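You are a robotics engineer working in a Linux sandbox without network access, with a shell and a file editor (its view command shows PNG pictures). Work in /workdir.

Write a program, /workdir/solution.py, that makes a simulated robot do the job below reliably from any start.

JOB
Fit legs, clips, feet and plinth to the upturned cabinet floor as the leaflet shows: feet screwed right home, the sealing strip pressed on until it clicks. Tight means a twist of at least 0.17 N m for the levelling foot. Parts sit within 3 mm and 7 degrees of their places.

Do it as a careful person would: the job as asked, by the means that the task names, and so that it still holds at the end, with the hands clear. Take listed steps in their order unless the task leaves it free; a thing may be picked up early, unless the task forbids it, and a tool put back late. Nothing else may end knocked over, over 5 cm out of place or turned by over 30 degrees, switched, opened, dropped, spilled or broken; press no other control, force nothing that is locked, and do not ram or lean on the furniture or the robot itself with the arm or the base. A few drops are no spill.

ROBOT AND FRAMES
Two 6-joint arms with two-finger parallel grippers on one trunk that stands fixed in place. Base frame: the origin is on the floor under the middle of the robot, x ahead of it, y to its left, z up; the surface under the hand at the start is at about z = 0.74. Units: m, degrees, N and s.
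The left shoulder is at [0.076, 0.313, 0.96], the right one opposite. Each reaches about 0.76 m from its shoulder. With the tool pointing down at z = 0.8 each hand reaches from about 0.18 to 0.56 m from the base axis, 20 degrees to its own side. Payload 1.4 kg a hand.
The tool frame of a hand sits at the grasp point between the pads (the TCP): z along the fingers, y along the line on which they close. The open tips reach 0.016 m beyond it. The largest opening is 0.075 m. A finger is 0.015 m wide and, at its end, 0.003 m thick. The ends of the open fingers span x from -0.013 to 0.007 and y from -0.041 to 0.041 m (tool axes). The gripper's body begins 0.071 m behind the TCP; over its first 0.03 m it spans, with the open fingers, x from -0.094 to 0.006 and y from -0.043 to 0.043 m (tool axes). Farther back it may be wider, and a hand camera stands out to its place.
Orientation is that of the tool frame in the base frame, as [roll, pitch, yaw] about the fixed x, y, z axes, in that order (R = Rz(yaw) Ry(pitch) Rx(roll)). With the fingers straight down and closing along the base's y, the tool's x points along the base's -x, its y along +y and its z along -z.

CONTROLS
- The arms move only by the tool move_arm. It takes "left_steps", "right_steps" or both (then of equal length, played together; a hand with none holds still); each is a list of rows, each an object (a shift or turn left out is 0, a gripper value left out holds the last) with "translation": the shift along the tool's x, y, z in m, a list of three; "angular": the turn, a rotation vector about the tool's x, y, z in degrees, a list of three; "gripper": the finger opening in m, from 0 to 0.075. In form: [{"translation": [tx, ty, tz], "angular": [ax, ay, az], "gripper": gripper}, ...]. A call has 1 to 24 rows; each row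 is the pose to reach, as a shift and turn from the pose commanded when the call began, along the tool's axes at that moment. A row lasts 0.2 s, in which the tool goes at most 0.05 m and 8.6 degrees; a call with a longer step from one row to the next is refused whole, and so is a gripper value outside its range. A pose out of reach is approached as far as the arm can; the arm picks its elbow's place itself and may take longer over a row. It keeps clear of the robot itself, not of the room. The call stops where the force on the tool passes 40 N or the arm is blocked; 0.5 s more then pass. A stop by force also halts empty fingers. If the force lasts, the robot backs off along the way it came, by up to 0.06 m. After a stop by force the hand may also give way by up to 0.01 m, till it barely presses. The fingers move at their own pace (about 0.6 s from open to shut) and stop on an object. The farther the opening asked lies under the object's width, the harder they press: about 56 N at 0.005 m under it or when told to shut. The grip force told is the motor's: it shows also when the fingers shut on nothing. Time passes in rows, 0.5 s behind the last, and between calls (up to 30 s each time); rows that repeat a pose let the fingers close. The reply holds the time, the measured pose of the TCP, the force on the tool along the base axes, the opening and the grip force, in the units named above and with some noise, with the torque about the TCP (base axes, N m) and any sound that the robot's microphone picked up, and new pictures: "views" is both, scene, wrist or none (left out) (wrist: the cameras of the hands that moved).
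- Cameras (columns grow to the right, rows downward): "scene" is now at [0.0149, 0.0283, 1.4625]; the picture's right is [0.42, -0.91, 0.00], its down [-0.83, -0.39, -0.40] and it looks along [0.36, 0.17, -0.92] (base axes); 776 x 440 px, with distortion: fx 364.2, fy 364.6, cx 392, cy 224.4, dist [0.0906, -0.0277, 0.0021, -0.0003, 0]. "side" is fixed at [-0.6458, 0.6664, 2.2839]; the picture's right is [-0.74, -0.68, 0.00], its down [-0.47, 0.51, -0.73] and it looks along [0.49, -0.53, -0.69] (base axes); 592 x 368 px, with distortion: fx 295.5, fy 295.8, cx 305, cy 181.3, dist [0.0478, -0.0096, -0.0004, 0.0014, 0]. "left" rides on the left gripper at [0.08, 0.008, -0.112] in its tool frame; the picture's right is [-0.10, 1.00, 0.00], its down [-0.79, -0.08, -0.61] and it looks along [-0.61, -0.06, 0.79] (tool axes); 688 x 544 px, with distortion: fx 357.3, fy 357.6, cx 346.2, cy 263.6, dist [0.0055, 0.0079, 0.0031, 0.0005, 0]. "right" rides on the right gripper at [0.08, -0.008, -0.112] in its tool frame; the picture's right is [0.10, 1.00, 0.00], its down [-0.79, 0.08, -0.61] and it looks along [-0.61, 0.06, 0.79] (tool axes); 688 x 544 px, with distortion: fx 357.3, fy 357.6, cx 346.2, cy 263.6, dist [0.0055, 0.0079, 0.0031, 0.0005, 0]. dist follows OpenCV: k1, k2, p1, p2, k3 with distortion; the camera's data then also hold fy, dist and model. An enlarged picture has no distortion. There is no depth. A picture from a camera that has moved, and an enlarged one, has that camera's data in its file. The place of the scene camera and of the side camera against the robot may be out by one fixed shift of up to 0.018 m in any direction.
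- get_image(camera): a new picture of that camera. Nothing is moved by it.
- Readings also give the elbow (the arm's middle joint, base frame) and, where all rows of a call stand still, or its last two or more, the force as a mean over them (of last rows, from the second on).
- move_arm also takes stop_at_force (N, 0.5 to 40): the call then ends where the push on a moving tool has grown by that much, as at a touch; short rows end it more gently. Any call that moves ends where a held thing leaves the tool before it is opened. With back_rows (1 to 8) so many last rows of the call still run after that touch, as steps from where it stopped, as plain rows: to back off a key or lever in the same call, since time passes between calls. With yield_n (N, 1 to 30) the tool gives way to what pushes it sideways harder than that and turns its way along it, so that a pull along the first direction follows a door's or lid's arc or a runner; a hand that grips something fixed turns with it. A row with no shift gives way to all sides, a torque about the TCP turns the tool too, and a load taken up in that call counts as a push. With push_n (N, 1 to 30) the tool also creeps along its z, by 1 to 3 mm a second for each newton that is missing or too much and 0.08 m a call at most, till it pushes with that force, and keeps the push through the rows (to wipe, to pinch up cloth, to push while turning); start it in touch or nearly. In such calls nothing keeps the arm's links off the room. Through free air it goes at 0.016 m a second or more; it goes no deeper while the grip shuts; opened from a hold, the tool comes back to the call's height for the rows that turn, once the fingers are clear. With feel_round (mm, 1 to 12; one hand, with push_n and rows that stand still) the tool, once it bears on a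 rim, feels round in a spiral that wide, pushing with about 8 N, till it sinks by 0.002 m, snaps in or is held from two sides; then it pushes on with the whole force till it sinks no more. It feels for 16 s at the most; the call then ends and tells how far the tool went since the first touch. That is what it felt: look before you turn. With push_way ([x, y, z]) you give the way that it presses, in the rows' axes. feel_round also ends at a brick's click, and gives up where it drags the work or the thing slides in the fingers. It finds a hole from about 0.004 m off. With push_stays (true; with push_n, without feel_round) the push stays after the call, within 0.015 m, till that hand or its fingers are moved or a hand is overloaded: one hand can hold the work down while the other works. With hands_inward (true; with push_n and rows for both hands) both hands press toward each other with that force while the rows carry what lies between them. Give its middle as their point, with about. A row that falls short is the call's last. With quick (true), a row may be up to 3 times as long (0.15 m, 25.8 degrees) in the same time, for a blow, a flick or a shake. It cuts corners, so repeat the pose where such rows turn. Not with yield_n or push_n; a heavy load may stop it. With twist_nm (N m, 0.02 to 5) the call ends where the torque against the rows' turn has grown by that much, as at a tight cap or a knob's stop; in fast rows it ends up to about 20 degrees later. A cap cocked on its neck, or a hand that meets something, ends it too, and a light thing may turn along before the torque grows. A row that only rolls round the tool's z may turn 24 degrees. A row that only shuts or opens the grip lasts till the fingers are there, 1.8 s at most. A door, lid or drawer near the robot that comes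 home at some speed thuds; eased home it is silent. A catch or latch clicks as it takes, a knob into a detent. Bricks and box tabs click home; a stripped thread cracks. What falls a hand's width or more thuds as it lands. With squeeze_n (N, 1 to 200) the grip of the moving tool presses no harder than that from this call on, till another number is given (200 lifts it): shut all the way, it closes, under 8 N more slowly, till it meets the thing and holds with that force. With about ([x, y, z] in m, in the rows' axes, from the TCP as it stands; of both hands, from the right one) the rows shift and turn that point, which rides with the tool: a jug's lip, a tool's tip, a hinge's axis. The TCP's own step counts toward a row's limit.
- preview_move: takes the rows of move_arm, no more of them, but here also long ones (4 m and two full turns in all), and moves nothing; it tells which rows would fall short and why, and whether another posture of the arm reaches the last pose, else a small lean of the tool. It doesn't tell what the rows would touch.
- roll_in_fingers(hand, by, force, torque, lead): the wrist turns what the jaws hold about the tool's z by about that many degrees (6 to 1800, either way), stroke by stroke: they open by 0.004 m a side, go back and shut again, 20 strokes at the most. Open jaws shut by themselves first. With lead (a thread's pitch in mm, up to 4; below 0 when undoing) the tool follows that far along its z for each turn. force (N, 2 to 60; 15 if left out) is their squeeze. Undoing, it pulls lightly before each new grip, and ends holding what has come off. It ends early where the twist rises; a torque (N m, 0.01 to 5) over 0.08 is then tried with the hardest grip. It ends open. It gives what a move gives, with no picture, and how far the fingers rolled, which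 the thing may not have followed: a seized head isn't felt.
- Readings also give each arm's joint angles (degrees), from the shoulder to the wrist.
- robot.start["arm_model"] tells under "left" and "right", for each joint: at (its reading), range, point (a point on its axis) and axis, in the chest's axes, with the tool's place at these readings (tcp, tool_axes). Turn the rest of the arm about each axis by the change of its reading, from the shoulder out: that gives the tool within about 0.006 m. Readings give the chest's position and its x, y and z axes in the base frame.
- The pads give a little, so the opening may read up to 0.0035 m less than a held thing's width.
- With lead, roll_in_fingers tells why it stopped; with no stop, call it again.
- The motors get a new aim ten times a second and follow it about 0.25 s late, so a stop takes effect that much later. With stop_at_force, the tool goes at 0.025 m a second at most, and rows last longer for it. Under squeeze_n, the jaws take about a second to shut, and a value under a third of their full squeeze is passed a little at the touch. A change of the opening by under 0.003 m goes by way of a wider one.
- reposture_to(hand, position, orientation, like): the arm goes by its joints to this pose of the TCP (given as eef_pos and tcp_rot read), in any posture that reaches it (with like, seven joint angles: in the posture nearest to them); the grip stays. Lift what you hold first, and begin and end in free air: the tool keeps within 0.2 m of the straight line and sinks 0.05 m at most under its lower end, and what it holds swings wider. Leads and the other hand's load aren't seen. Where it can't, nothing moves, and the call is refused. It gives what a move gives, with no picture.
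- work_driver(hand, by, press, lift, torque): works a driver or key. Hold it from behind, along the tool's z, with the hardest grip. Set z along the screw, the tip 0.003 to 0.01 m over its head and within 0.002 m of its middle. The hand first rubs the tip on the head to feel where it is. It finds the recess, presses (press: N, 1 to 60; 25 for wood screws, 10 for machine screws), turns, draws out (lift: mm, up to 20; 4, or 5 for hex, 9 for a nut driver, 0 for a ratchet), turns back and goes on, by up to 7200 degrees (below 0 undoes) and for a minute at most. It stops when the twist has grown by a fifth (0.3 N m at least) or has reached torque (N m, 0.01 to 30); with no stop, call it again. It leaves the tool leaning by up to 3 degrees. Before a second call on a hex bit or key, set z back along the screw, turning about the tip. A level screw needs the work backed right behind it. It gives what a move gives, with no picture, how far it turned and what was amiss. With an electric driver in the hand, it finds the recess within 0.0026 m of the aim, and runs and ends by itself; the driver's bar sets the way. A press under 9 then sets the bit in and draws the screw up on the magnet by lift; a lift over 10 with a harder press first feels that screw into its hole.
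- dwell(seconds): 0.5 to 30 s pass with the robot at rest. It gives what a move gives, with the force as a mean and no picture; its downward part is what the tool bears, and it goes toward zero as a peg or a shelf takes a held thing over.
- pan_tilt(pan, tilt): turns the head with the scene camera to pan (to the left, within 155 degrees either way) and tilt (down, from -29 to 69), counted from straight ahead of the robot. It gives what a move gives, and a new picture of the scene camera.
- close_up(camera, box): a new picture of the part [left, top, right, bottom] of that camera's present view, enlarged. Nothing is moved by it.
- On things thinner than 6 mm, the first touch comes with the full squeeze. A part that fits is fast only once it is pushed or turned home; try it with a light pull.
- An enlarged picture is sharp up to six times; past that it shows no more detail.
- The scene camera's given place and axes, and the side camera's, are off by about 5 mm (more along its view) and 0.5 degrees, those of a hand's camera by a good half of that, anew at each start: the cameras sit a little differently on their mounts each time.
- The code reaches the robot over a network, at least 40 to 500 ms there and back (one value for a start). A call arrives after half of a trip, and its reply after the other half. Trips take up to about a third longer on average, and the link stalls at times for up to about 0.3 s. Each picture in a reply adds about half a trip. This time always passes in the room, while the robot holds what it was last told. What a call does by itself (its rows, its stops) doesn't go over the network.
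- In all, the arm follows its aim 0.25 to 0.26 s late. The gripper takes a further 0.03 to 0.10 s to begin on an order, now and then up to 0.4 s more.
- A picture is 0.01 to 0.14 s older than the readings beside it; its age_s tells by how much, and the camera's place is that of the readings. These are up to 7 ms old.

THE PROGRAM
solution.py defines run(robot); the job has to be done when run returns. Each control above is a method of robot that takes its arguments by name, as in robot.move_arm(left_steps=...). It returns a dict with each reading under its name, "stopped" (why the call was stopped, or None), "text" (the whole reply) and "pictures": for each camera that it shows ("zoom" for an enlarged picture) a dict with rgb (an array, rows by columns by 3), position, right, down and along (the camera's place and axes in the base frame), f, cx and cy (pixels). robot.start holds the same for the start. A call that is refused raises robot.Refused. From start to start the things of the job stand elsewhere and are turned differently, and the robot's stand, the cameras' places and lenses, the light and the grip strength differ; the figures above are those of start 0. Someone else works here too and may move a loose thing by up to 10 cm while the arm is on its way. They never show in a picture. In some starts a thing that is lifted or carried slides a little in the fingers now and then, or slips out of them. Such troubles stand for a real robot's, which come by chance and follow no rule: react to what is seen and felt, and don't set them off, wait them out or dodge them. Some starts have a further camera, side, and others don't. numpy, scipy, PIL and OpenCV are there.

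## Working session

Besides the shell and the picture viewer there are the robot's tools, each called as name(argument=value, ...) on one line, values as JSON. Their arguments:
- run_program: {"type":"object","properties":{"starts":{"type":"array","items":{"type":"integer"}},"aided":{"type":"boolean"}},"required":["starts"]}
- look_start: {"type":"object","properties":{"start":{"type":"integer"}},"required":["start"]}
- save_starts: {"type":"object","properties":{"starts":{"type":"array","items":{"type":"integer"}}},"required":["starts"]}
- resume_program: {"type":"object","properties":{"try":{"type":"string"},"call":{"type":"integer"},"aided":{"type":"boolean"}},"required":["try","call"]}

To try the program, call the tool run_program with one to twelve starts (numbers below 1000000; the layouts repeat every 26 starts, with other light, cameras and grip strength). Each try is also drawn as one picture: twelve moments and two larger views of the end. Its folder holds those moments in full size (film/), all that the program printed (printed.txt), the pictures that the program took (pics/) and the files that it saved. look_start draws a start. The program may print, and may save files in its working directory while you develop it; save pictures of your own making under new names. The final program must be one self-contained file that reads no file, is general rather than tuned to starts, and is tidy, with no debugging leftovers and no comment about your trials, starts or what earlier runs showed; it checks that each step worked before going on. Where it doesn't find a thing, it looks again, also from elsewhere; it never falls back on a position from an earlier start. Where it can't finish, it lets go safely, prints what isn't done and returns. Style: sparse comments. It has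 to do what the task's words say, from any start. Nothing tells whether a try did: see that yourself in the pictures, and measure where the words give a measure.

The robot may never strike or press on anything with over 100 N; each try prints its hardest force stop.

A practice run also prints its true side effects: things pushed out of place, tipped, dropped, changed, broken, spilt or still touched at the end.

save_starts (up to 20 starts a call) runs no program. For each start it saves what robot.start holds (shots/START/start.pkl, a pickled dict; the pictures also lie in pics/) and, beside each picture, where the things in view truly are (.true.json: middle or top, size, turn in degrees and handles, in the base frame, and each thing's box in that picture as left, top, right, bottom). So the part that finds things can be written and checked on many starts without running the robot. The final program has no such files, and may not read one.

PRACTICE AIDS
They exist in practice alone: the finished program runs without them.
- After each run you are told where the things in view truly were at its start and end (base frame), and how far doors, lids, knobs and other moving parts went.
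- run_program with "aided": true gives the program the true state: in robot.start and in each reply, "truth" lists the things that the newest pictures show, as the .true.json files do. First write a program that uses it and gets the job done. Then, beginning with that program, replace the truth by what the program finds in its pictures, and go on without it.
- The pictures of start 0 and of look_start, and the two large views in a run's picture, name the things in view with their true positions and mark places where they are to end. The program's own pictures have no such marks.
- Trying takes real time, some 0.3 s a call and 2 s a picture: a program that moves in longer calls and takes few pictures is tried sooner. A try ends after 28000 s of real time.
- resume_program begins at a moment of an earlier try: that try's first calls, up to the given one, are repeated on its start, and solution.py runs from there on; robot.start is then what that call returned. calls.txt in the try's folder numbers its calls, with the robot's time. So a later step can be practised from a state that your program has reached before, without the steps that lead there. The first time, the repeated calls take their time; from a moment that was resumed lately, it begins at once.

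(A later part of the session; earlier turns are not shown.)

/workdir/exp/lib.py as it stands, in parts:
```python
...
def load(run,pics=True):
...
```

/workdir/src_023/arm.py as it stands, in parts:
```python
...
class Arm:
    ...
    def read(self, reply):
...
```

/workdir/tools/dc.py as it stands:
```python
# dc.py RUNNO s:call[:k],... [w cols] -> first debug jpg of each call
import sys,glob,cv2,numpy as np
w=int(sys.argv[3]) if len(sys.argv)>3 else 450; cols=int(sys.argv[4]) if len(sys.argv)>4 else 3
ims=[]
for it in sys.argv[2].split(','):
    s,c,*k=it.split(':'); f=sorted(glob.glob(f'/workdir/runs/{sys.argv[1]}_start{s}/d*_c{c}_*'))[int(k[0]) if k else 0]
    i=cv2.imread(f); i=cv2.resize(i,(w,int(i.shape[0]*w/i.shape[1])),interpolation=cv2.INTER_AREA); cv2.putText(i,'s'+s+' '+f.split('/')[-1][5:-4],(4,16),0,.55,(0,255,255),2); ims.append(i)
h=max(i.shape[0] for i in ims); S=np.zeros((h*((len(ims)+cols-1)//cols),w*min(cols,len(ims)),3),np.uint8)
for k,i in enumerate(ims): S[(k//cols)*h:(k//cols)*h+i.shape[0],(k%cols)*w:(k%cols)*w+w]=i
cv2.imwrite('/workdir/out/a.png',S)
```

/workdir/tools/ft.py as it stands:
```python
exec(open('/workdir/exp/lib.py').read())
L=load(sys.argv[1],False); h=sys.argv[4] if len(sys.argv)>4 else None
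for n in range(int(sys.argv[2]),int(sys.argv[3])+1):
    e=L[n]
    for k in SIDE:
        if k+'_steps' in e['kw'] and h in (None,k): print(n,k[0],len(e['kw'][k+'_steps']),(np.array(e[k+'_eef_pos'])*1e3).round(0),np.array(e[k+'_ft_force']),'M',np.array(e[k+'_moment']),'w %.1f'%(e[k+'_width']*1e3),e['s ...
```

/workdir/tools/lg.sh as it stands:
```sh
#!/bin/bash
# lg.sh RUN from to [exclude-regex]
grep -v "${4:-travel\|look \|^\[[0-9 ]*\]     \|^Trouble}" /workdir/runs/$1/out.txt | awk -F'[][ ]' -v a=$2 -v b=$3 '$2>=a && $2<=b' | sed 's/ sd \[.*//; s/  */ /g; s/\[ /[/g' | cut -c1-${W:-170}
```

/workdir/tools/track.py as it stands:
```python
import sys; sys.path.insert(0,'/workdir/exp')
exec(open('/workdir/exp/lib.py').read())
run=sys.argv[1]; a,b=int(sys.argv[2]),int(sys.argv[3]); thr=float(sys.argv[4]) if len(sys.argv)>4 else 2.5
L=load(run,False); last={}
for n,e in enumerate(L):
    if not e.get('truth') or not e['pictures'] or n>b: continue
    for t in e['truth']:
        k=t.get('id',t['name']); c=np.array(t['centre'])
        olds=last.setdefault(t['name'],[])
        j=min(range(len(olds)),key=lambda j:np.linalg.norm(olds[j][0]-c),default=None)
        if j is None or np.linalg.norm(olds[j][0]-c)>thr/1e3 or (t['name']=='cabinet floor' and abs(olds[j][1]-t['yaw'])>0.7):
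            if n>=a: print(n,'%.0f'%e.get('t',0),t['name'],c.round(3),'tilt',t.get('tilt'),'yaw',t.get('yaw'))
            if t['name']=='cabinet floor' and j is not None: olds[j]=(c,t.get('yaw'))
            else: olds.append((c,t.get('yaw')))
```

```bash
cd /workdir; python3 tools/ft.py 024_start25 620 628; cat > /tmp/a.py <<'E'
exec(open('/workdir/exp/lib.py').read())
L=load('024_start25',False)
for n in (620,628,629,636,637,638,639):
    print(n,[(t['name'][-4:],t['centre'],t['tilt']) for t in L[n].get('truth',[]) if abs(t['centre'][1]-0.15)<0.02 and t['centre'][0]>0.55])
E
python3 /tmp/a.py; grep -h "stage -3" runs/024_start*/out.txt | wc -l; for s in 0 2 5 6 7 11 14 18 22 25; do grep -B6 "FITTED foot" runs/024_start$s/out.txt | grep "refit\|stage" | sed 's/ sd.*//; s/  */ /g; s/ F .*//' | cut -d']' -f2- | tr '\n' ' ' | sed 's/ stage -3 /\n/g' | cut -c1-110; done | grep -v '^$' | head -40; python3 tools/dc.py 024 25:628 688
```

```text
620 l 2 [587. 147. 885.] [ 0.  -0.3 -0.9] M [ 0.06 -0.03  0.  ] w 49.1  
621 l 2 [587. 147. 885.] [ 2.6 -0.4  0.6] M [-0.01 -0.02 -0.01] w 49.1  
622 l 2 [588. 146. 884.] [ 1.4  0.  -0.2] M [ 0.07  0.05 -0.02] w 49.1  
623 l 2 [588. 145. 880.] [ 0.6  0.4 -0.5] M [-0.01 -0.01  0.  ] w 49.1  
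624 l 2 [588. 146. 876.] [-1.   0.9  0.3] M [ 0.04  0.02 -0.02] w 49.1  
625 l 6 [586. 144. 867.] [-3.5  1.6  2.7] M [0.16 0.21 0.  ] w 49.1  
626 l 2 [586. 144. 869.] [2.6 0.1 2.1] M [ 0.07  0.06 -0.02] w 48.8  
627 l 2 [586. 144. 868.] [ 1.5  0.6 -0.5] M [-0.02 -0.05 -0.02] w 64.0  
628 l 8 [586. 144. 921.] [2.2 0.3 0.1] M [ 0.01 -0.04 -0.03] w 64.0  
620 [(' leg', [0.586, 0.147, 0.808], 0), ('foot', [0.585, 0.148, 0.881], 2)]
628 [(' leg', [0.586, 0.147, 0.808], 0), ('foot', [0.586, 0.147, 0.865], 0)]
629 [(' leg', [0.586, 0.147, 0.808], 0), ('foot', [0.586, 0.147, 0.865], 0)]
636 [(' leg', [0.586, 0.147, 0.808], 0), ('foot', [0.586, 0.147, 0.865], 0)]
637 [(' leg', [0.586, 0.147, 0.808], 0), ('foot', [0.586, 0.147, 0.865], 0)]
638 [(' leg', [0.586, 0.147, 0.808], 0), ('foot', [0.586, 0.147, 0.865], 0)]
639 [(' leg', [0.586, 0.147, 0.808], 0), ('foot', [0.586, 0.147, 0.865], 0)]
105
 refit foot 0.91 43 score 27 [ 0.21 0.15 0. -0.1 0.15 -0.28] 
[0. 0. 0.] [ 1.62 1.74 -0.17]  refit foot 0.80 50 score 22 [-0.39 -0.14 -0. -0.11 0.35 -0.59]  refit foot 0.14
[0. 0. 0.] [ 0.17 -1.48 -0.28]  refit foot 0.76 29 score 16 [ 0.49 0.2 -0. -0.32 -0.12 -0.24]  refit foot 0.23
[0. 0. 0.] [-0.03 -0.45 0.16]  refit foot 0.81 62 score 18 [-0.57 -0.17 -0. -0.01 0.06 -0.31]  refit foot 0.12
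[0. 0. 0.] [-0.58 1.15 0.32]  refit foot 0.79 34 score 16 [ 0.5 -0.15 0. 0. -0.13 0.95] 
 refit foot 0.20 44 score -38 [ 9.55 -2.74 0.07 4.21 13.42 5.52]  refit foot 0.10 48 score -38 [11.52 -3.99 0.
[0. 0. 0.] [ 0.58 -0.42 -0.53]  refit foot 0.86 59 score 16 [-0.8 -0.08 0. -0.3 0.01 -0.21]  refit foot 0.25 1
[0. 0. 0.] [ 0.68 -0.14 -0.67]  refit foot 0.83 30 score 20 [-0.2 0.81 0. 0.52 -0.06 0.17]  refit foot 0.14 42
[0. 0. 0.] [ 0.36 -0.61 -0.34]  refit foot 0.94 54 score 14 [-0.46 0.16 -0. 0.01 0.3 -0.04]  refit foot 0.31 2
[0. 0. 0.] [-0.18 0.56 -0.29]  refit foot 0.69 16 score 18 [ 0.06 -0.32 0. -1.38 -0.4 0.97] 
 refit foot 0.31 52 score -14 [ 2.12 -0.33 -0.01 0.84 10.87 9.33]  refit foot 0.15 47 score -34 [12.27 -0.87 0
[0. 0. 0.] [-0.13 -1.01 -0.35]  refit foot 0.82 57 score 8 [ 0.21 0.12 -0. 0.28 -0.12 -0.39]  refit foot 0.85 
[0. 0. 0.] [ 0.22 0.11 -0.47]  refit foot 0.98 42 score 29 [ 0.39 0.06 -0. -0.01 -0.3 0.55]  refit foot 0.76 5
[0. 0. 0.] [ 0.8 0.18 -0.42]  refit foot 0.98 59 score 23 [-0.37 0.6 -0. 0.48 0.09 -0.32]  refit foot 0.06 16 
[0. 0. 0.] [-1.1 1.28 2.18]  refit foot 0.91 22 score 24 [-0.46 -0.38 0. -0.33 0.06 0.56] 
 refit foot 0.17 40 score -32 [ 1.65 -3.96 0. 11.06 5.51 7.94]  refit foot 0.18 44 score -31 [ 4.3 -11.97 -0.0
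[0. 0. 0.] [ 0.16 0.18 -0.17]  refit foot 0.84 55 score 3 [-0.24 -0.15 0. 0.23 0.08 -0.03]  refit foot 0.79 47
[0. 0. 0.] [-1.65 -0.02 -0.16]  refit foot 0.78 51 score 20 [-0.34 -0.2 0. -0.13 0.21 2.13]  refit foot 0.21 4
[0. 0. 0.] [-1.41 0.53 0.42]  refit foot 0.82 56 score 11 [-0.23 -0.07 0. -0.04 0.1 0.16] 
[ 0. -3. 0.] [-0.27 -1.08 4.67] 
[3. 0. 0.] [ 1.25 -1.58 -0.37]  refit foot 0.86 36 score 18 [-0.17 -0.51 0. -0.29 -0.07 0.17] 
 refit foot 0.86 35 score 30 [-0.26 1. 0. -1.07 0.36 0.69] 
[0. 0. 0.] [-0.99 -0.99 0.04]  refit foot 0.93 40 score 10 [-0.23 -0.21 0. 0.05 0.03 0.22]  refit foot 0.90 51
[0. 0. 0.] [ 0.54 0.44 -0.69]  refit foot 0.95 58 score 28 [-0.2 0.56 -0. 0.29 -0.22 -0.33] 
 refit foot 0.31 51 score -23 [-3.01 -2.1 -0.06 4.87 -7.74 3.75]  refit foot 0.09 53 score -31 [ 6.53 3.47 0.1
[0. 0. 0.] [-0.13 -1.37 -0.35]  refit foot 0.98 53 score 33 [0.05 0.82 0. 0.44 0.16 0.16]  refit foot 0.86 49 
[0. 0. 0.] [ 2.02 1.07 -0.33]  refit foot 0.86 51 score 20 [ 0.48 0.23 -0. 0.14 -0.34 1.42]  refit foot 0.77 3
[0. 0. 0.] [-1.91 2.73 -0.18]  refit foot 1.00 69 score 60 [-0.17 0.08 -0. 0.45 -0.24 0.01] 
[0. 0. 0.] [ 1. 0.75 -1.21]  refit foot 0.64 14 score 27 [ 0.54 -0.87 -0. 0.09 0.44 0.99] 
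 refit foot 0.17 48 score -34 [ -8.7 3.17 -0.05 -5. -13.09 5.18]  refit foot 0.03 33 score -36 [15.57 -2.74 0.
[0. 0. 0.] [ 0.17 0.69 -1.05]  refit foot 0.91 55 score 14 [ 0.12 0. 0. -0.28 -0.51 -0.7 ]  refit foot 0.79 52
[0. 0. 0.] [-0.17 -0.19 -0.5 ]  refit foot 0.97 63 score 27 [ 0.45 0.26 0. -0.02 -0.19 -0.28] 
 refit foot 0.22 49 score -30 [ 1.91 -4.18 -0. 11.21 5.66 7.74]  refit foot 0.13 47 score -32 [ 6.03 -10.8 0.0
[0. 0. 0.] [-0.35 0.31 -0.48]  refit foot 0.77 56 score 0 [-0.18 0.08 -0. 0.33 0.25 -0.24] 
 refit foot 0.23 52 score -32 [ 0.06 -5.35 -0.01 10.02 -0.04 4.99]  refit foot 0.04 55 score -34 [-0.45 -6.35 
[0. 0. 0.] [0.75 0.74 0.01]  refit foot 0.89 55 score 22 [-0.28 0.52 0. -0.14 0.02 -0.38]  refit foot 0.81 47 
[0. 0. 0.] [-0.74 -0.43 -1.1 ]  refit foot 0.78 51 score 18 [ 0.15 0.04 0. 0.06 -0.05 1.06] 
 refit foot 0.10 51 score -37 [ 5.6 0.59 -0.06 -0.99 10.26 4.59]  refit foot 0.14 50 score -34 [13.11 2.28 -0.
[0. 0. 0.] [ 0.51 0.08 -0.67]  refit foot 0.84 63 score 8 [-0.38 0.01 -0. 0.38 0.01 -0.23] 
[0. 0. 0.] [ 0.33 0.99 -0.74]  refit foot 0.97 30 score 24 [ 0.15 -0.25 -0. 0.05 -0.35 0.6 ]  refit foot 0.26 
```

View /workdir/out/a.png

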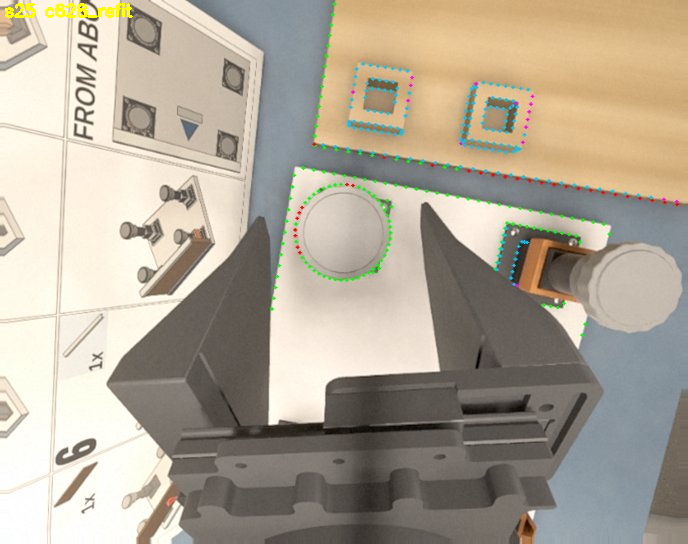

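```bash
cd /workdir; export W=150; X="travel\|look \|^\[[0-9 ]*\]     \|^Trouble\|overview\|REPORT"; F='/refit/{n++; if(n>1)next} !/refit/{n=0} {print}'; tools/lg.sh 024_start6 108 125 "$X" | awk "$F" | grep -v "examine\|entry"; echo; tools/lg.sh 024_start0 640 722 "$X" | awk "$F" | grep -v "entry\|press\|stage" | tail -22; python3 tools/track.py 024_start0 600 722 | grep strip; echo;  tools/lg.sh 024_start5 690 730 "$X" | awk "$F" | grep -v "entry\|press\|stage" | tail
```

```text
[109 254] stage 8 [0. 0. 0.] [0.75 -0.3 8.91] F [-0.9 -0.2 0.3] M [0. 0.03 0.03] 
[110 256] stage -3 [0. 0. 0.] [1.95 -0.32 -0.75] F [-0.8 0.4 1.7] M [0.01 0.07 0.03] 
[113 261] refit leg 0.44 2 score -0 [0.46 0.16 -0.09 0.1 -0.05 -0.03]
[113 261] TROUBLE the leg is not in its place <- advance:2180 deliver:2325 insert:2407
[121 267] FETCH clip [0.31 0.53 0.76] left cost 6.9 truth: d [1. 1. -0.] tilt 0/3
[122 274] plan left cost 8.5 grasp [-3.5 -5.65 20.06] w 51/63 tilt in part 30 world 30 take 0.9

[651 1369] FITTED plinth truth: d [-1. -1. -0.] tilt 0/0
[651 1369] FETCH sealing strip [0.32 -0.13 0.76] left cost 17.4 truth: d [-1. 1. 3.] tilt 0/2
[652 1377] examine sealing strip q 1.68 ev 0.91 moved [100.39 66.02 3.11] 1 deg truth: d [-65. 0. -0.] tilt 0/1
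[652 1377] plan left cost 9.7 grasp [-75. 0. 16.] w 23/35 tilt in part 0 world 1 take 4.1
[653 1381] examine sealing strip q 1.81 ev 0.96 moved [-4.72 0.1 1.24] 1 deg truth: d [-60. 0. -1.] tilt 0/0
[658 1387] at [-0.2 -0.09 0.03 0.57 0.35 0.63] [-0.7 0. 0.9]
[659 1388] shut 22.2 of 22.6 55.6 [0.7 -0.6 3.8]
[661 1390] close up 0.95 41 [-0.02 -0.02 -0.17 0.68 -0.33 0.28]
[661 1390] refit sealing strip 0.62 52 score 2 [0.05 -0.57 -0.05 0.04 0.29 0.02]
[661 1390] DELIVER sealing strip left [('insert', 4.5)]
[664 1398] close up 0.85 186 [-0.03 -0.02 -0.08 0.57 -0.26 2.45]
[664 1398] refit sealing strip 0.62 56 score 12 [0.68 -0.16 -0.07 3.45 0.43 0.47]
[668 1401] close up 0.84 187 [-0.03 -0.02 -0.08 0.6 -0.26 2.47]
[668 1401] refit sealing strip 0.57 61 score 8 [0.63 -0.27 -0.09 -1.08 0.37 0.55]
[677 1412] close up 0.86 198 [-0.03 -0.02 -0.07 0.61 -0.16 2.5 ]
[677 1412] refit sealing strip 0.75 79 score 28 [1.43 0.13 0.01 0.56 -0.67 3.55]
[677 1412] FITTED sealing strip truth: d [-3. 58. 2.] tilt 0/0
[716 1466] there plinth [0.24 0.27 0.81] -0.62 11385
[716 1466] there leg [0.28 0.37 0.81] 0.14 235
[716 1466] there leg [0.28 0.16 0.81] 0.00 50
[722 1483] TROUBLE the cabinet floor is not where it was <- take_stock:2168 survey:1805 scan:1775 look:1695 look:1698
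[722 1483] END cpu 224 mem 332
660 1390 sealing strip [ 0.34 -0.07  0.8 ] tilt 1 yaw 1.0
663 1398 sealing strip [0.23 0.32 0.89] tilt 1 yaw -88.0
667 1401 sealing strip [0.23 0.33 0.88] tilt 1 yaw -88.0
676 1412 sealing strip [0.23 0.32 0.86] tilt 0 yaw -88.0

[702 1449] there plinth [0.33 0.2 0.81] -0.05 13936
[702 1449] there leg [0.37 0.09 0.81] -0.33 60
[702 1449] there clip [0.36 0.09 0.79] 0.15 134
[725 1535] TROUBLE no plinth is to be seen <- advance:2188
```

```bash
cd /workdir; python3 tools/dc.py 024 0:652,0:653,0:661:1,0:664:1,0:677:0,0:677:1 500; cat src/find.py
```

```text
# ---------------------------------------------------------------- finding things

PLAN_CELL, PLAN_CORNER, PLAN_SIZE = 0.004, np.array([0.0, -0.8]), (260, 450)


def mosaic(whole, tiles, frame):
    """One sharp view made of enlarged parts of a picture."""
    f = np.median([tile['f'] for tile in tiles])
    low = np.min([-np.array([t['cx'], t['cy']]) / t['f'] for t in tiles], 0)
    high = np.max([(np.array(t['rgb'].shape[1::-1]) - [t['cx'], t['cy']]) / t['f'] for t in tiles], 0)
    size, centre = ((high - low) * f).astype(int), -low * f

    def warped(view, image):
        k = view.f / f
        return cv2.warpAffine(image, np.column_stack([np.diag(k), view.c - k * (centre - 0.5)]), tuple(size),
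                              flags=cv2.INTER_LINEAR | cv2.WARP_INVERSE_MAP)

    coarse = warped(whole, whole.rgb)
    rgb = coarse.copy()
    for tile in (View(tile, frame) for tile in tiles):
        sharp, inside = warped(tile, tile.rgb), warped(tile, np.full(tile.rgb.shape[:2], 255, np.uint8)) == 255
        plain = inside & (coarse.max(-1) < 235) & (coarse.max(-1) > 30)
        gain = coarse[plain].mean(0) / sharp[plain].mean(0) if plain.any() else 1
        rgb[inside] = np.where(sharp[inside] > 250, 255, np.minimum(sharp[inside] * gain, 255))
    return View({'rgb': rgb, 'f': f, 'cx': centre[0], 'cy': centre[1]}, frame)


def plan_view(view, z):
    """The tones of a picture, laid out as seen from above on the plane at this height."""
    cells = np.stack(np.meshgrid(*map(np.arange, PLAN_SIZE), indexing='ij'), -1)
    pixels = view.project(np.concatenate([PLAN_CORNER + PLAN_CELL * cells, np.full(PLAN_SIZE + (1,), z)], -1))[0]
    return view.tone(pixels, 2)


def match_plan(plan, shape, turns, paint, method):
    """The pose on the table at which a flat shape, painted by its materials, is most like the plan view."""
    half = int(shape.radius / PLAN_CELL) + 4
    cells = np.stack(np.meshgrid(*[np.arange(-half, half + 1)] * 2, indexing='ij'), -1).reshape(-1, 2)
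    solids = Solids([Frame(np.eye(4), None, shape)])
    hit = solids.cast(5 * UP, unit(np.column_stack([cells * PLAN_CELL, np.full(len(cells), -5.0)])))[1]
    hit = hit.reshape(2 * half + 1, -1)
    drawn = paint[np.where(hit < 0, TABLE, solids.materials[hit])].astype(np.float32)
    mask = cv2.dilate((hit >= 0).astype(np.uint8), np.ones((7, 7)))
    best = (-1, 0, 0, 0)
    for turn in turns:
        M = cv2.getRotationMatrix2D((half, half), turn, 1)
        score = cv2.matchTemplate(plan, cv2.warpAffine(drawn, M, mask.shape), method,
                                  mask=cv2.warpAffine(mask, M, mask.shape, flags=cv2.INTER_NEAREST))
        _, top, _, (j, i) = cv2.minMaxLoc(np.where(np.isfinite(score), score, 0))
        best = max(best, (top, turn, i, j))
    _, turn, i, j = best
    return pose(rz(turn), [*(PLAN_CORNER + PLAN_CELL * np.array([i + half, j + half])), TABLE_Z])


def level(turn, shift):
    """The spread of a thing that lies flat on the table."""
    return spreads((0.01, 0.01, turn), (shift, shift, 0.01))


def families(step, span, *leans):
    return [[rz(turn) @ lean for turn in range(0, span, step)] for lean in leans]


I3 = np.eye(3)
COUNT = {PLINTH: 1, STRIP: 1, LEG: 4, FOOT: 4, CLIP: 2}
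SAME = {LEG: [pose(rz(turn)) for turn in range(0, 360, 90)], FOOT: [pose(rz(turn)) for turn in range(0, 360, 15)],
        CLIP: [at(), at(z=20) @ pose(ry(180))], PLINTH: [at()], STRIP: [at(), pose(rz(180))], LEAFLET: [at()]}
RESTS = {
    LEG: families(18, 90, I3, rx(180)) + families(15, 360, ry(94), ry(76), ry(104)) + families(45, 360, ry(20)),
    FOOT: [[I3], [rx(180)]] + families(30, 360, ry(23), ry(70)),
    CLIP: families(15, 360, I3, rx(22), rx(-22), ry(22), ry(-22), ry(90)),
    PLINTH: families(6, 360, I3, rx(10), rx(-10), rx(90), rx(-90)),
    STRIP: families(4, 180, I3, rx(180)) + families(4, 360, rx(90)),
    LEAFLET: [[rz(turn) for turn in range(-130, -49, 4)]]}
LOOKALIKES = {
    LEG: [rz(30), rz(60), rx(180), rx(180) @ rz(45)],
    FOOT: [rx(180)],
    CLIP: [rz(90), rz(180), rz(270)],
    PLINTH: [ry(180), rz(180), rx(180)],
    STRIP: [rx(180)],
    LEAFLET: []}


class Study:
    """A view at half size, with how well each material suits each pixel and what is known to be there."""

    def __init__(self, view, bodies):
        self.view = view
        tone = view.tones[2].copy()
        label = render(view, bodies + view.hiders, 2)[1]
        excess, known = tone - TONES[label], np.isin(label, (TABLE, WOOD))
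        cast = np.median(excess[known if known.sum() > 1500 else label != ROBOT], 0)
        known = (known & (np.linalg.norm((excess - cast)[..., 1:], axis=-1) < 0.05)).astype(np.float32)
        light, weight = (cv2.GaussianBlur(image, (0, 0), 14) for image in (known * (excess - cast)[..., 0], known))
        tone[..., 0] -= light / (weight + 0.03)
        self.odds = likelihoods(tone - cast)
        # A black part beside the wood takes on its tint.
        np.maximum(self.odds[BLACK], self.odds[WOOD], out=self.odds[BLACK], where=view.tones[2][..., 0] - cast[0] < -1.3)
        self.anything = np.maximum(self.odds[[WOOD, BROWN, ORANGE, TABLE]].max(0) - 1.5, self.odds[[BLACK, GREY]].max(0) - 3)
        self.odds = self.odds.astype(np.float16)
        self.explain(bodies)

    def explain(self, bodies):
        self.near, self.label = render(self.view, bodies + self.view.hiders, 2)
        blind = cv2.dilate(np.isin(self.label, (ROBOT, UNKNOWN)).astype(np.uint8), np.ones((7, 7)))
        self.open, self.plain = (blind == 0).astype(np.float32), self.anything.copy()
        for material in set(np.unique(self.label)) - {ROBOT, UNKNOWN}:
            there = cv2.dilate((self.label == material).astype(np.uint8), np.ones((3, 3))) > 0
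            self.plain[there] = np.maximum(self.plain, self.odds[material])[there]

    def evidence(self, material):
        """From -1 to 1: whether this material suits each pixel better than what is known to be there."""
        return np.clip((self.odds[material] - self.plain) / 1.5, -1, 1) * self.open

    def shows(self, points):
        pixels, depth = self.view.project(points)
        column, row = np.clip(pixels // 2, 0, np.array(self.near.shape[::-1]) - 1).astype(int).T
        return self.view.inside(pixels, 15) & (self.near[row, column] * (depth - 0.015) < 1) & (depth > 0)

    def box(self, body, stride=2):
        spots = self.view.project(apply(body.pose, body.shape.corners))[0] / stride
        return np.clip([spots.min(0), spots.max(0)], -200, 200 + self.view.size // stride).astype(int) + [[0], [1]]

    def judge(self, body):
        """The evidence for a body, and the area where it would stand out from what is behind it (square metres)."""
        (a, b), (c, d) = box = np.clip(self.box(body), 0, self.near.shape[::-1])
        near, label = render(self.view, [body], 2, box)
        row, column = np.nonzero((near > self.near[b:d, a:c] * 0.995) & (near > 0) & (self.open[b:d, a:c] > 0)
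                                 & (label != self.label[b:d, a:c]))
        area = (2 / self.view.f[0] / near[row, column]) ** 2
        odds = self.odds[label[row, column], row + b, column + a] - self.plain[row + b, column + a]
        return float(np.clip(odds / 1.5, -1, 1) @ area), float(area.sum())

    def blobs(self, shape):
        """Unexplained patches of a shape's material: their area and their middle pixel."""
        mask = (cv2.blur(self.evidence(shape.materials[0]), (3, 3)) > 0.35).astype(np.uint8)
        if shape is not CLIP:
            mask = cv2.morphologyEx(mask, cv2.MORPH_OPEN, np.ones((3, 3)))
        _, _, stats, middles = cv2.connectedComponentsWithStats(cv2.morphologyEx(mask, cv2.MORPH_CLOSE, np.ones((5, 5))))
        depths = self.view.project(self.view.ground(2 * middles[1:], TABLE_Z + 0.03))[1]
        areas = stats[1:, 4] * (2 * depths / self.view.f[0]) ** 2
        return [(area, 2 * middle) for area, middle, depth in zip(areas, middles[1:], depths)
                if area > 0.008 * shape.radius and 0.08 < depth < self.view.f[0] / 550]

    def landed(self, shape, turns, pixels, terrain):
        """Poses of a shape, so turned, that has come down along these pixels' rays onto the terrain."""
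        points = (surface(shape) - shape.middle) @ np.swapaxes(turns, 1, 2)
        rises = np.arange(0, 0.12, 0.003)
        heights = TABLE_Z - points[..., 2].min(1)[:, None] + rises
        middles = np.stack([self.view.ground(pixels, z[:, None]) for z in heights.T], 1)
        poses = np.tile(np.eye(4), (len(turns), 1, 1))
        for T, R, spots, way in zip(poses, turns, points, middles):
            sunk = terrain.height(way[:, None] + spots) - way[:, None, 2] - spots[:, 2]
            cost = np.clip(sunk, 0, 0.015).mean(1) + 0.03 * rises - 0.5 * np.minimum(sunk.max(1), 0)
            T[:3, :3], T[:3, 3] = R, way[cost.argmin()] - R @ shape.middle
        return poses

    def guesses(self, shape, pixel, terrain):
        """For each way of resting, the bodies whose outlines best cover the evidence near a pixel."""
        depth = self.view.project(self.view.ground(pixel, TABLE_Z + 0.03))[1]
        size = shape.radius * self.view.f[0] / depth
        k = int(np.clip(size / (100 if shape.radius > 0.1 else 50) + 0.5, 1, 4))
        evidence, pad = self.evidence(shape.materials[0]) * (self.near * (depth - shape.radius) < 1), 400
        evidence = np.pad(cv2.blur(evidence, (k | 1, k | 1))[::k, ::k], pad)
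        ranked = []
        for turns in map(np.array, RESTS[shape]):
            pixels, reach = np.tile(pixel, (len(turns), 1)), min(int(0.4 * size / k) + 1, 150)
            for _ in range(2):
                scores = []
                for T, spot in zip(self.landed(shape, turns, pixels, terrain), pixels):
                    body = Frame(T, None, shape)
                    box = self.box(body, 2 * k)
                    outline = (render(self.view, [body], 2 * k, box)[1] == shape.materials[0]).astype(np.float32)
                    (a, b), (c, d) = box + pad + [[-reach], [reach]]
                    _, score, _, shift = cv2.minMaxLoc(cv2.matchTemplate(evidence[b:d, a:c], outline, cv2.TM_CCORR))
                    spot += 2 * k * (np.array(shift) - reach)
                    scores.append(score)
                order = np.argsort(scores)[::-1][:len(turns) // 2 + 1]
                turns, pixels, reach = turns[order], pixels[order], reach // 3 + 1
            poses = self.landed(shape, turns, pixels, terrain)
            unlike = [i for i, T in enumerate(poses) if turn_between(shape, T, poses[0]) > 30][:1]
            ranked += [(scores[order[i]], Frame(poses[i], None, shape)) for i in [0] + unlike]
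        top = max(score for score, _ in ranked)
        return [body for score, body in sorted(ranked, key=lambda entry: -entry[0]) if score >= top - 0.4 * abs(top)][:9]


def turn_between(shape, A, B):
    return min(gap(A, B @ same)[1] for same in SAME[shape])


def round_middle(body, turn, shift):
    """The spread of turns about a body's middle and of shifts, along the base's axes."""
    R = body.pose[:3, :3]
    return spreads(turn, shift, pose(R, -R @ body.shape.middle))


def unrest(body, terrain):
    """How far a body would still drop or topple; it may be a little beside where it is thought to be."""
    leans = np.array([I3] + [rz(turn) @ rx(10) @ rz(-turn) for turn in range(0, 360, 45)])
    points = (surface(body.shape, 0.005) - body.shape.middle) @ np.swapaxes(leans @ body.pose[:3, :3], 1, 2)
    drops = []
    for shift in np.array([(0, 0, 0), (3, 0, 0), (-3, 0, 0), (0, 3, 0), (0, -3, 0)]) * MM:
        rest = (terrain.height(body.middle + shift + points) - points[..., 2]).max(1)
        drops.append(rest[0] - rest.min() + 0.3 * min(abs(body.middle[2] - rest[0]), 0.008))
    return min(drops)


def edge_score(traced):
    return sum(((e.trust > 0.15) & (abs(e.misses()) < 1.6)).sum() - 0.5 * len(e.trust) for e in traced)


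def merit(body, studies, traced):
    """How much of the pictures a body explains (square metres), and how well, from 0 to 2."""
    evidence, area = np.sum([study.judge(body) for study in studies], 0)
    share, count = support(traced, within=1.8)
    plausible = count >= 25 and share > 0.45 and evidence > 0.1 * area
    return evidence + edge_score(traced) * body.shape.spacing * 6 * MM ** 2, evidence / area + share if plausible else 0


def lookalikes(body):
    centre = pose(None, body.shape.middle if body.shape is not CLIP else (0, 0, 0.01))
    return [Frame(body.pose @ centre @ pose(R) @ inv(centre), None, body.shape) for R in LOOKALIKES[body.shape]]


def best_guess(guesses, study, studies, bodies, terrain):
    """Fits guessed bodies to the pictures. Returns the best one, and how well they bear it out."""
    shape, spot = guesses[0].shape, guesses[0].middle
    others = [other for other in studies if other is not study and other.judge(guesses[0])[1] > 0.008 * shape.radius]
    studies = [study] + sorted(others, key=lambda other: other.view.project(spot)[1] / other.view.f[0])[:2]
    views = [other.view for other in studies]

    def tried(body):
        scene, loose = bodies + [body], round_middle(body, 2 if shape.radius > 0.1 else 6, (4, 4, 2))
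        loose += spreads((5 * (shape is PLINTH) + 0.01, 0.01, 0.01), 0.01)
        body.expect(loose)
        search(views[0], trace(views[:1], [body], scene), body, loose, 300)
        fit(views[:1], [body], scene, [body], (4, 2.5), 150)
        if len(views) > 1:
            ray = np.append(np.zeros(3), unit(apply(inv(body.pose), views[0].frame.pose[:3, 3]) - shape.middle))
            search(views[1], trace(views[1:2], [body], scene), body, body.spread * 4 + np.outer(ray, ray) * 0.006 ** 2, 200)
            body.expect(loose)
        traced = fit(views, [body], scene, [body], (5, 3.5, 2.5, 2), 150)
        score, quality = merit(body, studies, traced)
        score += 0.0004 * (shape is PLINTH) * body.pose[:3, 2] @ [0, 0.7, 1] - 0.15 * unrest(body, terrain)
        DEBUG(shape, body, (score, quality), studies, traced, terrain)  #D
        return score, quality, body

    best = max(map(tried, guesses), key=lambda result: result[0])
    if best[1] > 0.8:
        best = max([best, *map(tried, lookalikes(best[2]))], key=lambda result: result[0])
    return best[2], best[1]


def detect(shape, count, studies, bodies, terrain):
    """Finds up to count more bodies of a shape."""
    found, tried = {}, []
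    while sum(quality > 1.5 for quality in found.values()) < count and len(tried) < count + 6:
        blobs = [(area, pixel, study) for study in studies for area, pixel in study.blobs(shape)
                 if not any(study is other and np.linalg.norm(pixel - spot) < 12 for spot, other in tried)]
        if not blobs:
            break
        _, pixel, study = max(blobs, key=lambda blob: blob[0])
        tried.append((pixel, study))
        body, quality = best_guess(study.guesses(shape, pixel, terrain), study, studies, bodies + list(found), terrain)
        if quality > 1.1 and all(np.linalg.norm(body.middle - other.middle) > 0.028 for other in found):
            found[body] = quality
            for study in studies:
                study.explain(bodies + list(found))
    return sorted(found, key=found.get, reverse=True)[:count]
```

View /workdir/out/a.png

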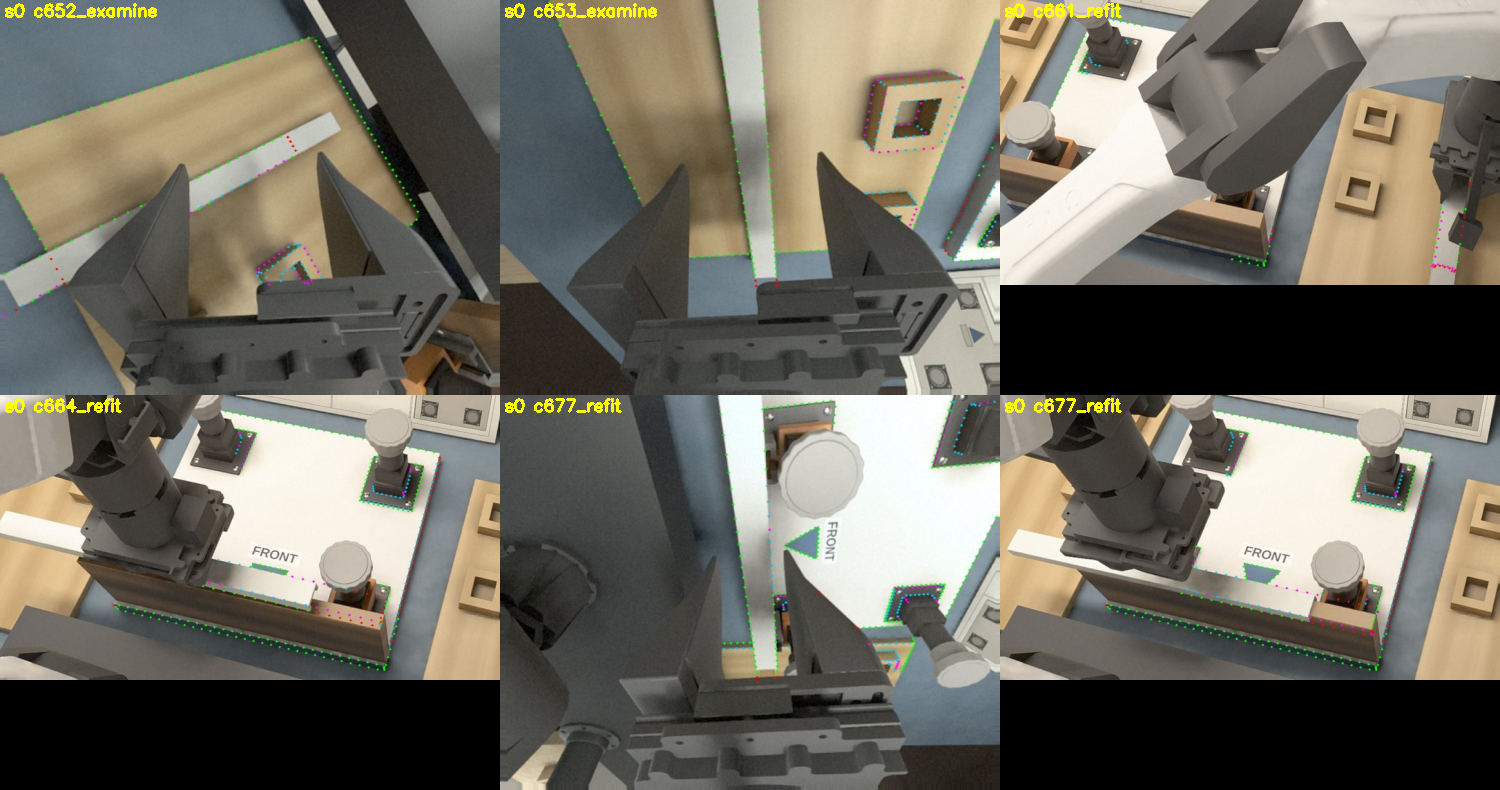

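```bash
cd /workdir; python3 tools/dc.py 024 0:722:-1,5:798:-1,6:679:-1,18:166:-1,6:113,2:94 500; for a in "6 679" "18 166" "0 722"; do set -- $a; W=230 tools/lg.sh 024_start$1 $2 $2 "zzz" | sed -n '1p;$p' ; done
```

```text
[679 1358] look right sup 0.60 166 floor 0.36 64 cam [-0.25 0.83 -0.09 1.3 3.78 2.64] floor [0.01 0.01 0.11]
[679 1358] TROUBLE the cabinet floor is not where it was <- advance:2186 fetch:2201 visit:1918 examine:1885 look:1695 look:1698
[166 376] look left sup 0.73 143 floor 0.54 80 cam [-0.14 -0.02 0.07 -0.59 -0.2 0. ] floor [0.01 -0.03 0.04]
[166 376] TROUBLE the cabinet floor is not where it was <- advance:2186 fetch:2222 take:2247 check_load:1859 views_of:1836 look:1695 look:1698
[722 1483] look left sup 0.50 149 floor 0.44 68 cam [-0.08 0.02 -0.09 -0.04 0.37 -0.12] floor [0.03 0.07 -0.44]
[722 1483] END cpu 224 mem 332
```

View /workdir/out/a.png

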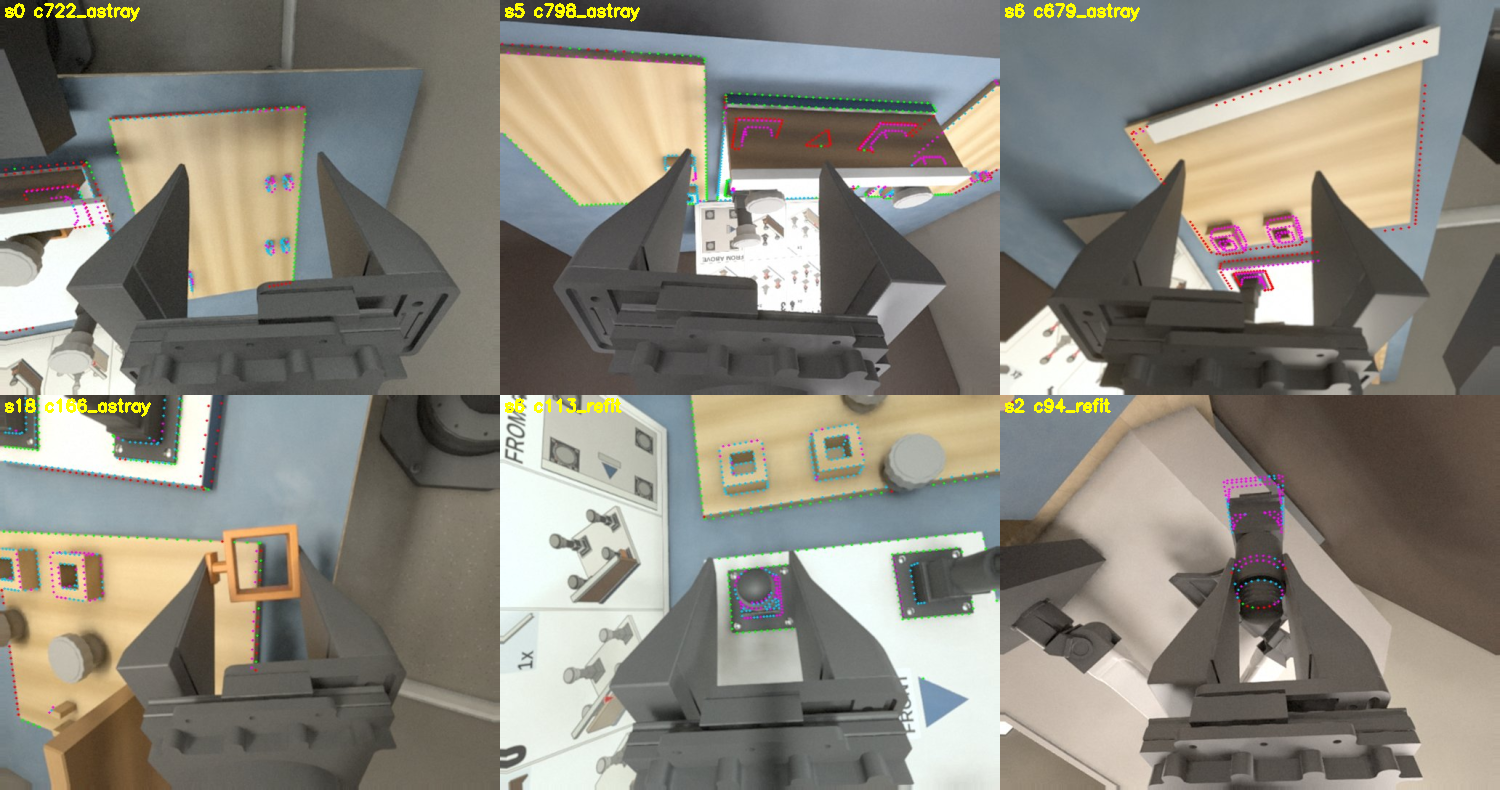

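```bash
cd /workdir; export W=150; X="travel\|look \|^\[[0-9 ]*\]     \|^Trouble\|overview\|REPORT\|refit\|there"; for a in "0 155 163" "0 202 210" "11 240 248" "11 839 848"; do set -- $a; tools/lg.sh 024_start$1 $2 $3 "$X" | tail -5 | cut -d'<' -f1; done; python3 tools/dc.py 024 0:157,0:204,11:242,11:841 500 2>/dev/null || ls runs/024_start0/d*c15[5-9]* runs/024_start0/d*c20[0-9]* runs/024_start11/d*c24[0-8]* runs/024_start11/d*c84[0-8]*
```

```text
[156 374] plan left cost 22.6 grasp [-6.86 -5.65 18.52] w 51/65 tilt in part 30 world 18 take 6.1
[157 406] examine clip q 1.77 ev 0.84 moved [-0.05 0.02 -0.19] 0 deg truth: d [-1. 1. 0.] tilt 26/26
[162 413] at [0.08 0.05 -0.29 -0.35 1.53 0.29] [0. 0.7 1.3]
[163 414] shut 58.3 of 51.3 55.9 [0.1 0.2 1. ]
[163 414] TROUBLE the fingers did not shut on the clip as they should 
[204 542] examine foot q 1.60 ev 0.98 moved [2.94 -0.26 -6.35] 58 deg truth: d [0. -0. 0.] tilt 0/2
[204 542] plan left cost 1.9 grasp [0.75 -0.2 26.9 ] w 49/61 tilt in part 15 world 17 take 1.0
[205 548] examine foot q 1.67 ev 0.98 moved [-1.33 0.09 1.95] 4 deg truth: d [2. -1. -2.] tilt 0/0
[210 555] at [0.23 -1.27 -0.45 -5.74 -3.05 -2.81] [-3. -4.3 11.2]
[210 555] TROUBLE the fingers did not get round the foot 
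[242 520] examine foot q 1.86 ev 0.99 moved [0.93 1.38 -1.19] 0 deg truth: d [-1. -0. 0.] tilt 0/1
[242 520] plan left cost 1.8 grasp [-0.2 -0.75 26.9 ] w 49/61 tilt in part 15 world 14 take 1.0
[243 525] examine foot q 1.82 ev 0.99 moved [-1.8 0.05 1.71] 3 deg truth: d [1. -0. -2.] tilt 0/1
[248 533] at [-0.89 -1.46 0.06 -6.64 2. -1.42] [0.1 -1.9 7.9]
[248 533] TROUBLE the fingers did not get round the foot 
[842 1767] examine sealing strip q 1.94 ev 0.98 moved [2.5 -5.8 -1.16] 1 deg truth: d [-1. -0. 0.] tilt 0/1
[842 1767] plan left cost 16.6 grasp [-39.34 0. 19. ] w 23/37 tilt in part 23 world 24 take 4.7
[843 1774] examine sealing strip q 1.95 ev 1.00 moved [-0.72 -0.19 2.01] 2 deg truth: d [-0. -0. -2.] tilt 0/2
[848 1782] at [0.06 0.47 0.21 -1.54 0.4 -8.82] [-1. 2.9 15.1]
[848 1782] TROUBLE the fingers did not get round the sealing strip 
runs/024_start0/d065_c155_examine.jpg
runs/024_start0/d066_c156_examine.jpg
runs/024_start0/d067_c157_examine.jpg
runs/024_start0/d081_c202_refit.jpg
runs/024_start0/d082_c204_examine.jpg
runs/024_start0/d083_c205_examine.jpg
runs/024_start11/d049_c241_refit.jpg
runs/024_start11/d050_c242_examine.jpg
runs/024_start11/d051_c243_examine.jpg
runs/024_start11/d156_c842_examine.jpg
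runs/024_start11/d157_c843_examine.jpg
```

```bash
cd /workdir; for a in "0 205 211" "11 243 249" "11 843 849"; do set -- $a; python3 tools/ft.py 024_start$1 $2 $3 | cut -c1-90;  python3 tools/track.py 024_start$1 $2 $(($3+14)) 3| tail -3; done; W=150 tools/lg.sh 024_start0 214 226 "travel\|look \|^\[[0-9 ]*\]     \|^Trouble\|overview\|REPORT\|refit\|there" | head -4;  W=150 tools/lg.sh 024_start11 250 262 "travel\|look \|^\[[0-9 ]*\]     \|^Trouble\|overview\|REPORT\|refit\|there" | head -4; python3 tools/dc.py 024 0:157,0:205,11:243 500
```

```text
205 l 21 [362. 594. 829.] [-0.6 -1.3  0.5] M [-0.02 -0.02  0.  ] w 75.0  
206 l 2 [361. 595. 831.] [-0.7 -1.1  0.2] M [ 0.02 -0.04 -0.03] w 60.9  
207 l 4 [361. 594. 814.] [-0.3 -0.4  0.6] M [-0.02  0.01 -0.01] w 60.9  
208 l 2 [362. 595. 808.] [0.7 0.2 0.7] M [-0.01 -0.04 -0.03] w 60.9  
209 l 2 [362. 595. 803.] [-0.5  0.5  0.3] M [-0.03  0.01  0.  ] w 60.9  
210 l 5 [364. 600. 784.] [-3.  -4.3 11.2] M [ 0.9  -0.68 -0.02] w 60.7  
211 l 2 [365. 600. 784.] [-3.2 -3.9  9.9] M [ 0.83 -0.67  0.  ] w 60.7  
243 l 14 [402. 538. 832.] [-0.9 -0.8  0.3] M [ 0.02 -0.02 -0.02] w 75.0  
244 l 1 [399. 538. 832.] [-0.4  0.5 -0.7] M [-0.02 -0.01  0.02] w 60.9  
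245 l 4 [399. 538. 816.] [0.2 0.2 1.1] M [-0.02 -0.01  0.02] w 60.9  
246 l 2 [400. 538. 812.] [-0.4  0.   1.2] M [-0.03  0.03  0.  ] w 60.9  
247 l 2 [401. 539. 807.] [ 0.  -0.3  0.5] M [-0.03 -0.03 -0.02] w 60.9  
248 l 5 [399. 544. 787.] [ 0.1 -1.9  7.9] M [0.52 0.27 0.04] w 60.9  
249 l 2 [399. 545. 787.] [-0.4 -1.2  7.5] M [0.48 0.26 0.07] w 60.9  
843 l 12 [474. -91. 829.] [-2.2  2.  -0.8] M [-0.03  0.01 -0.02] w 74.6  
844 l 1 [472. -92. 832.] [-2.3  2.5 -0.4] M [-0.04  0.    0.03] w 37.6  
845 l 4 [472. -92. 813.] [-0.1  0.6  0.5] M [0.   0.01 0.01] w 37.6  
846 l 2 [471. -94. 809.] [ 0.7  0.  -0.2] M [ 0.    0.03 -0.01] w 37.6  
847 l 2 [471. -92. 803.] [0.2 0.  1.8] M [ 0.03  0.04 -0.01] w 37.6  
848 l 5 [469. -91. 788.] [-1.   2.9 15.1] M [-0.11  0.33 -0.09] w 37.6  
849 l 2 [469. -91. 788.] [-2.1  2.2 15.1] M [-0.15  0.26 -0.07] w 37.6  
854 0 sealing strip [ 0.47 -0.09  0.76] tilt 0 yaw -44.0
[219 561] FETCH foot [0.37 0.61 0.77] left cost 2.0 truth: d [2. 0. -2.] tilt 0/0
[220 567] examine foot q 1.74 ev 0.98 moved [-0.35 0.42 -1.22] 4 deg truth: d [2. -1. -1.] tilt 0/1
[220 567] plan left cost 2.0 grasp [0.67 0.39 26.9 ] w 49/61 tilt in part 15 world 16 take 1.0
[221 570] examine foot q 1.67 ev 0.98 moved [0.07 -0.18 0.42] 5 deg truth: d [1. -1. -1.] tilt 0/3
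[257 541] FETCH foot [0.41 0.52 0.77] left cost 2.0 truth: d [2. -0. -2.] tilt 0/1
[258 549] examine foot q 1.93 ev 0.97 moved [1.19 -1.41 -0.75] 1 deg truth: d [-0. -0. -1.] tilt 0/1
[258 549] plan left cost 1.9 grasp [-0. 0. 27.] w 49/61 tilt in part 0 world 1 take 0.8
[259 552] examine foot q 1.72 ev 0.97 moved [0.26 0.46 -0.66] 3 deg truth: d [-1. -0. -0.] tilt 0/2
```

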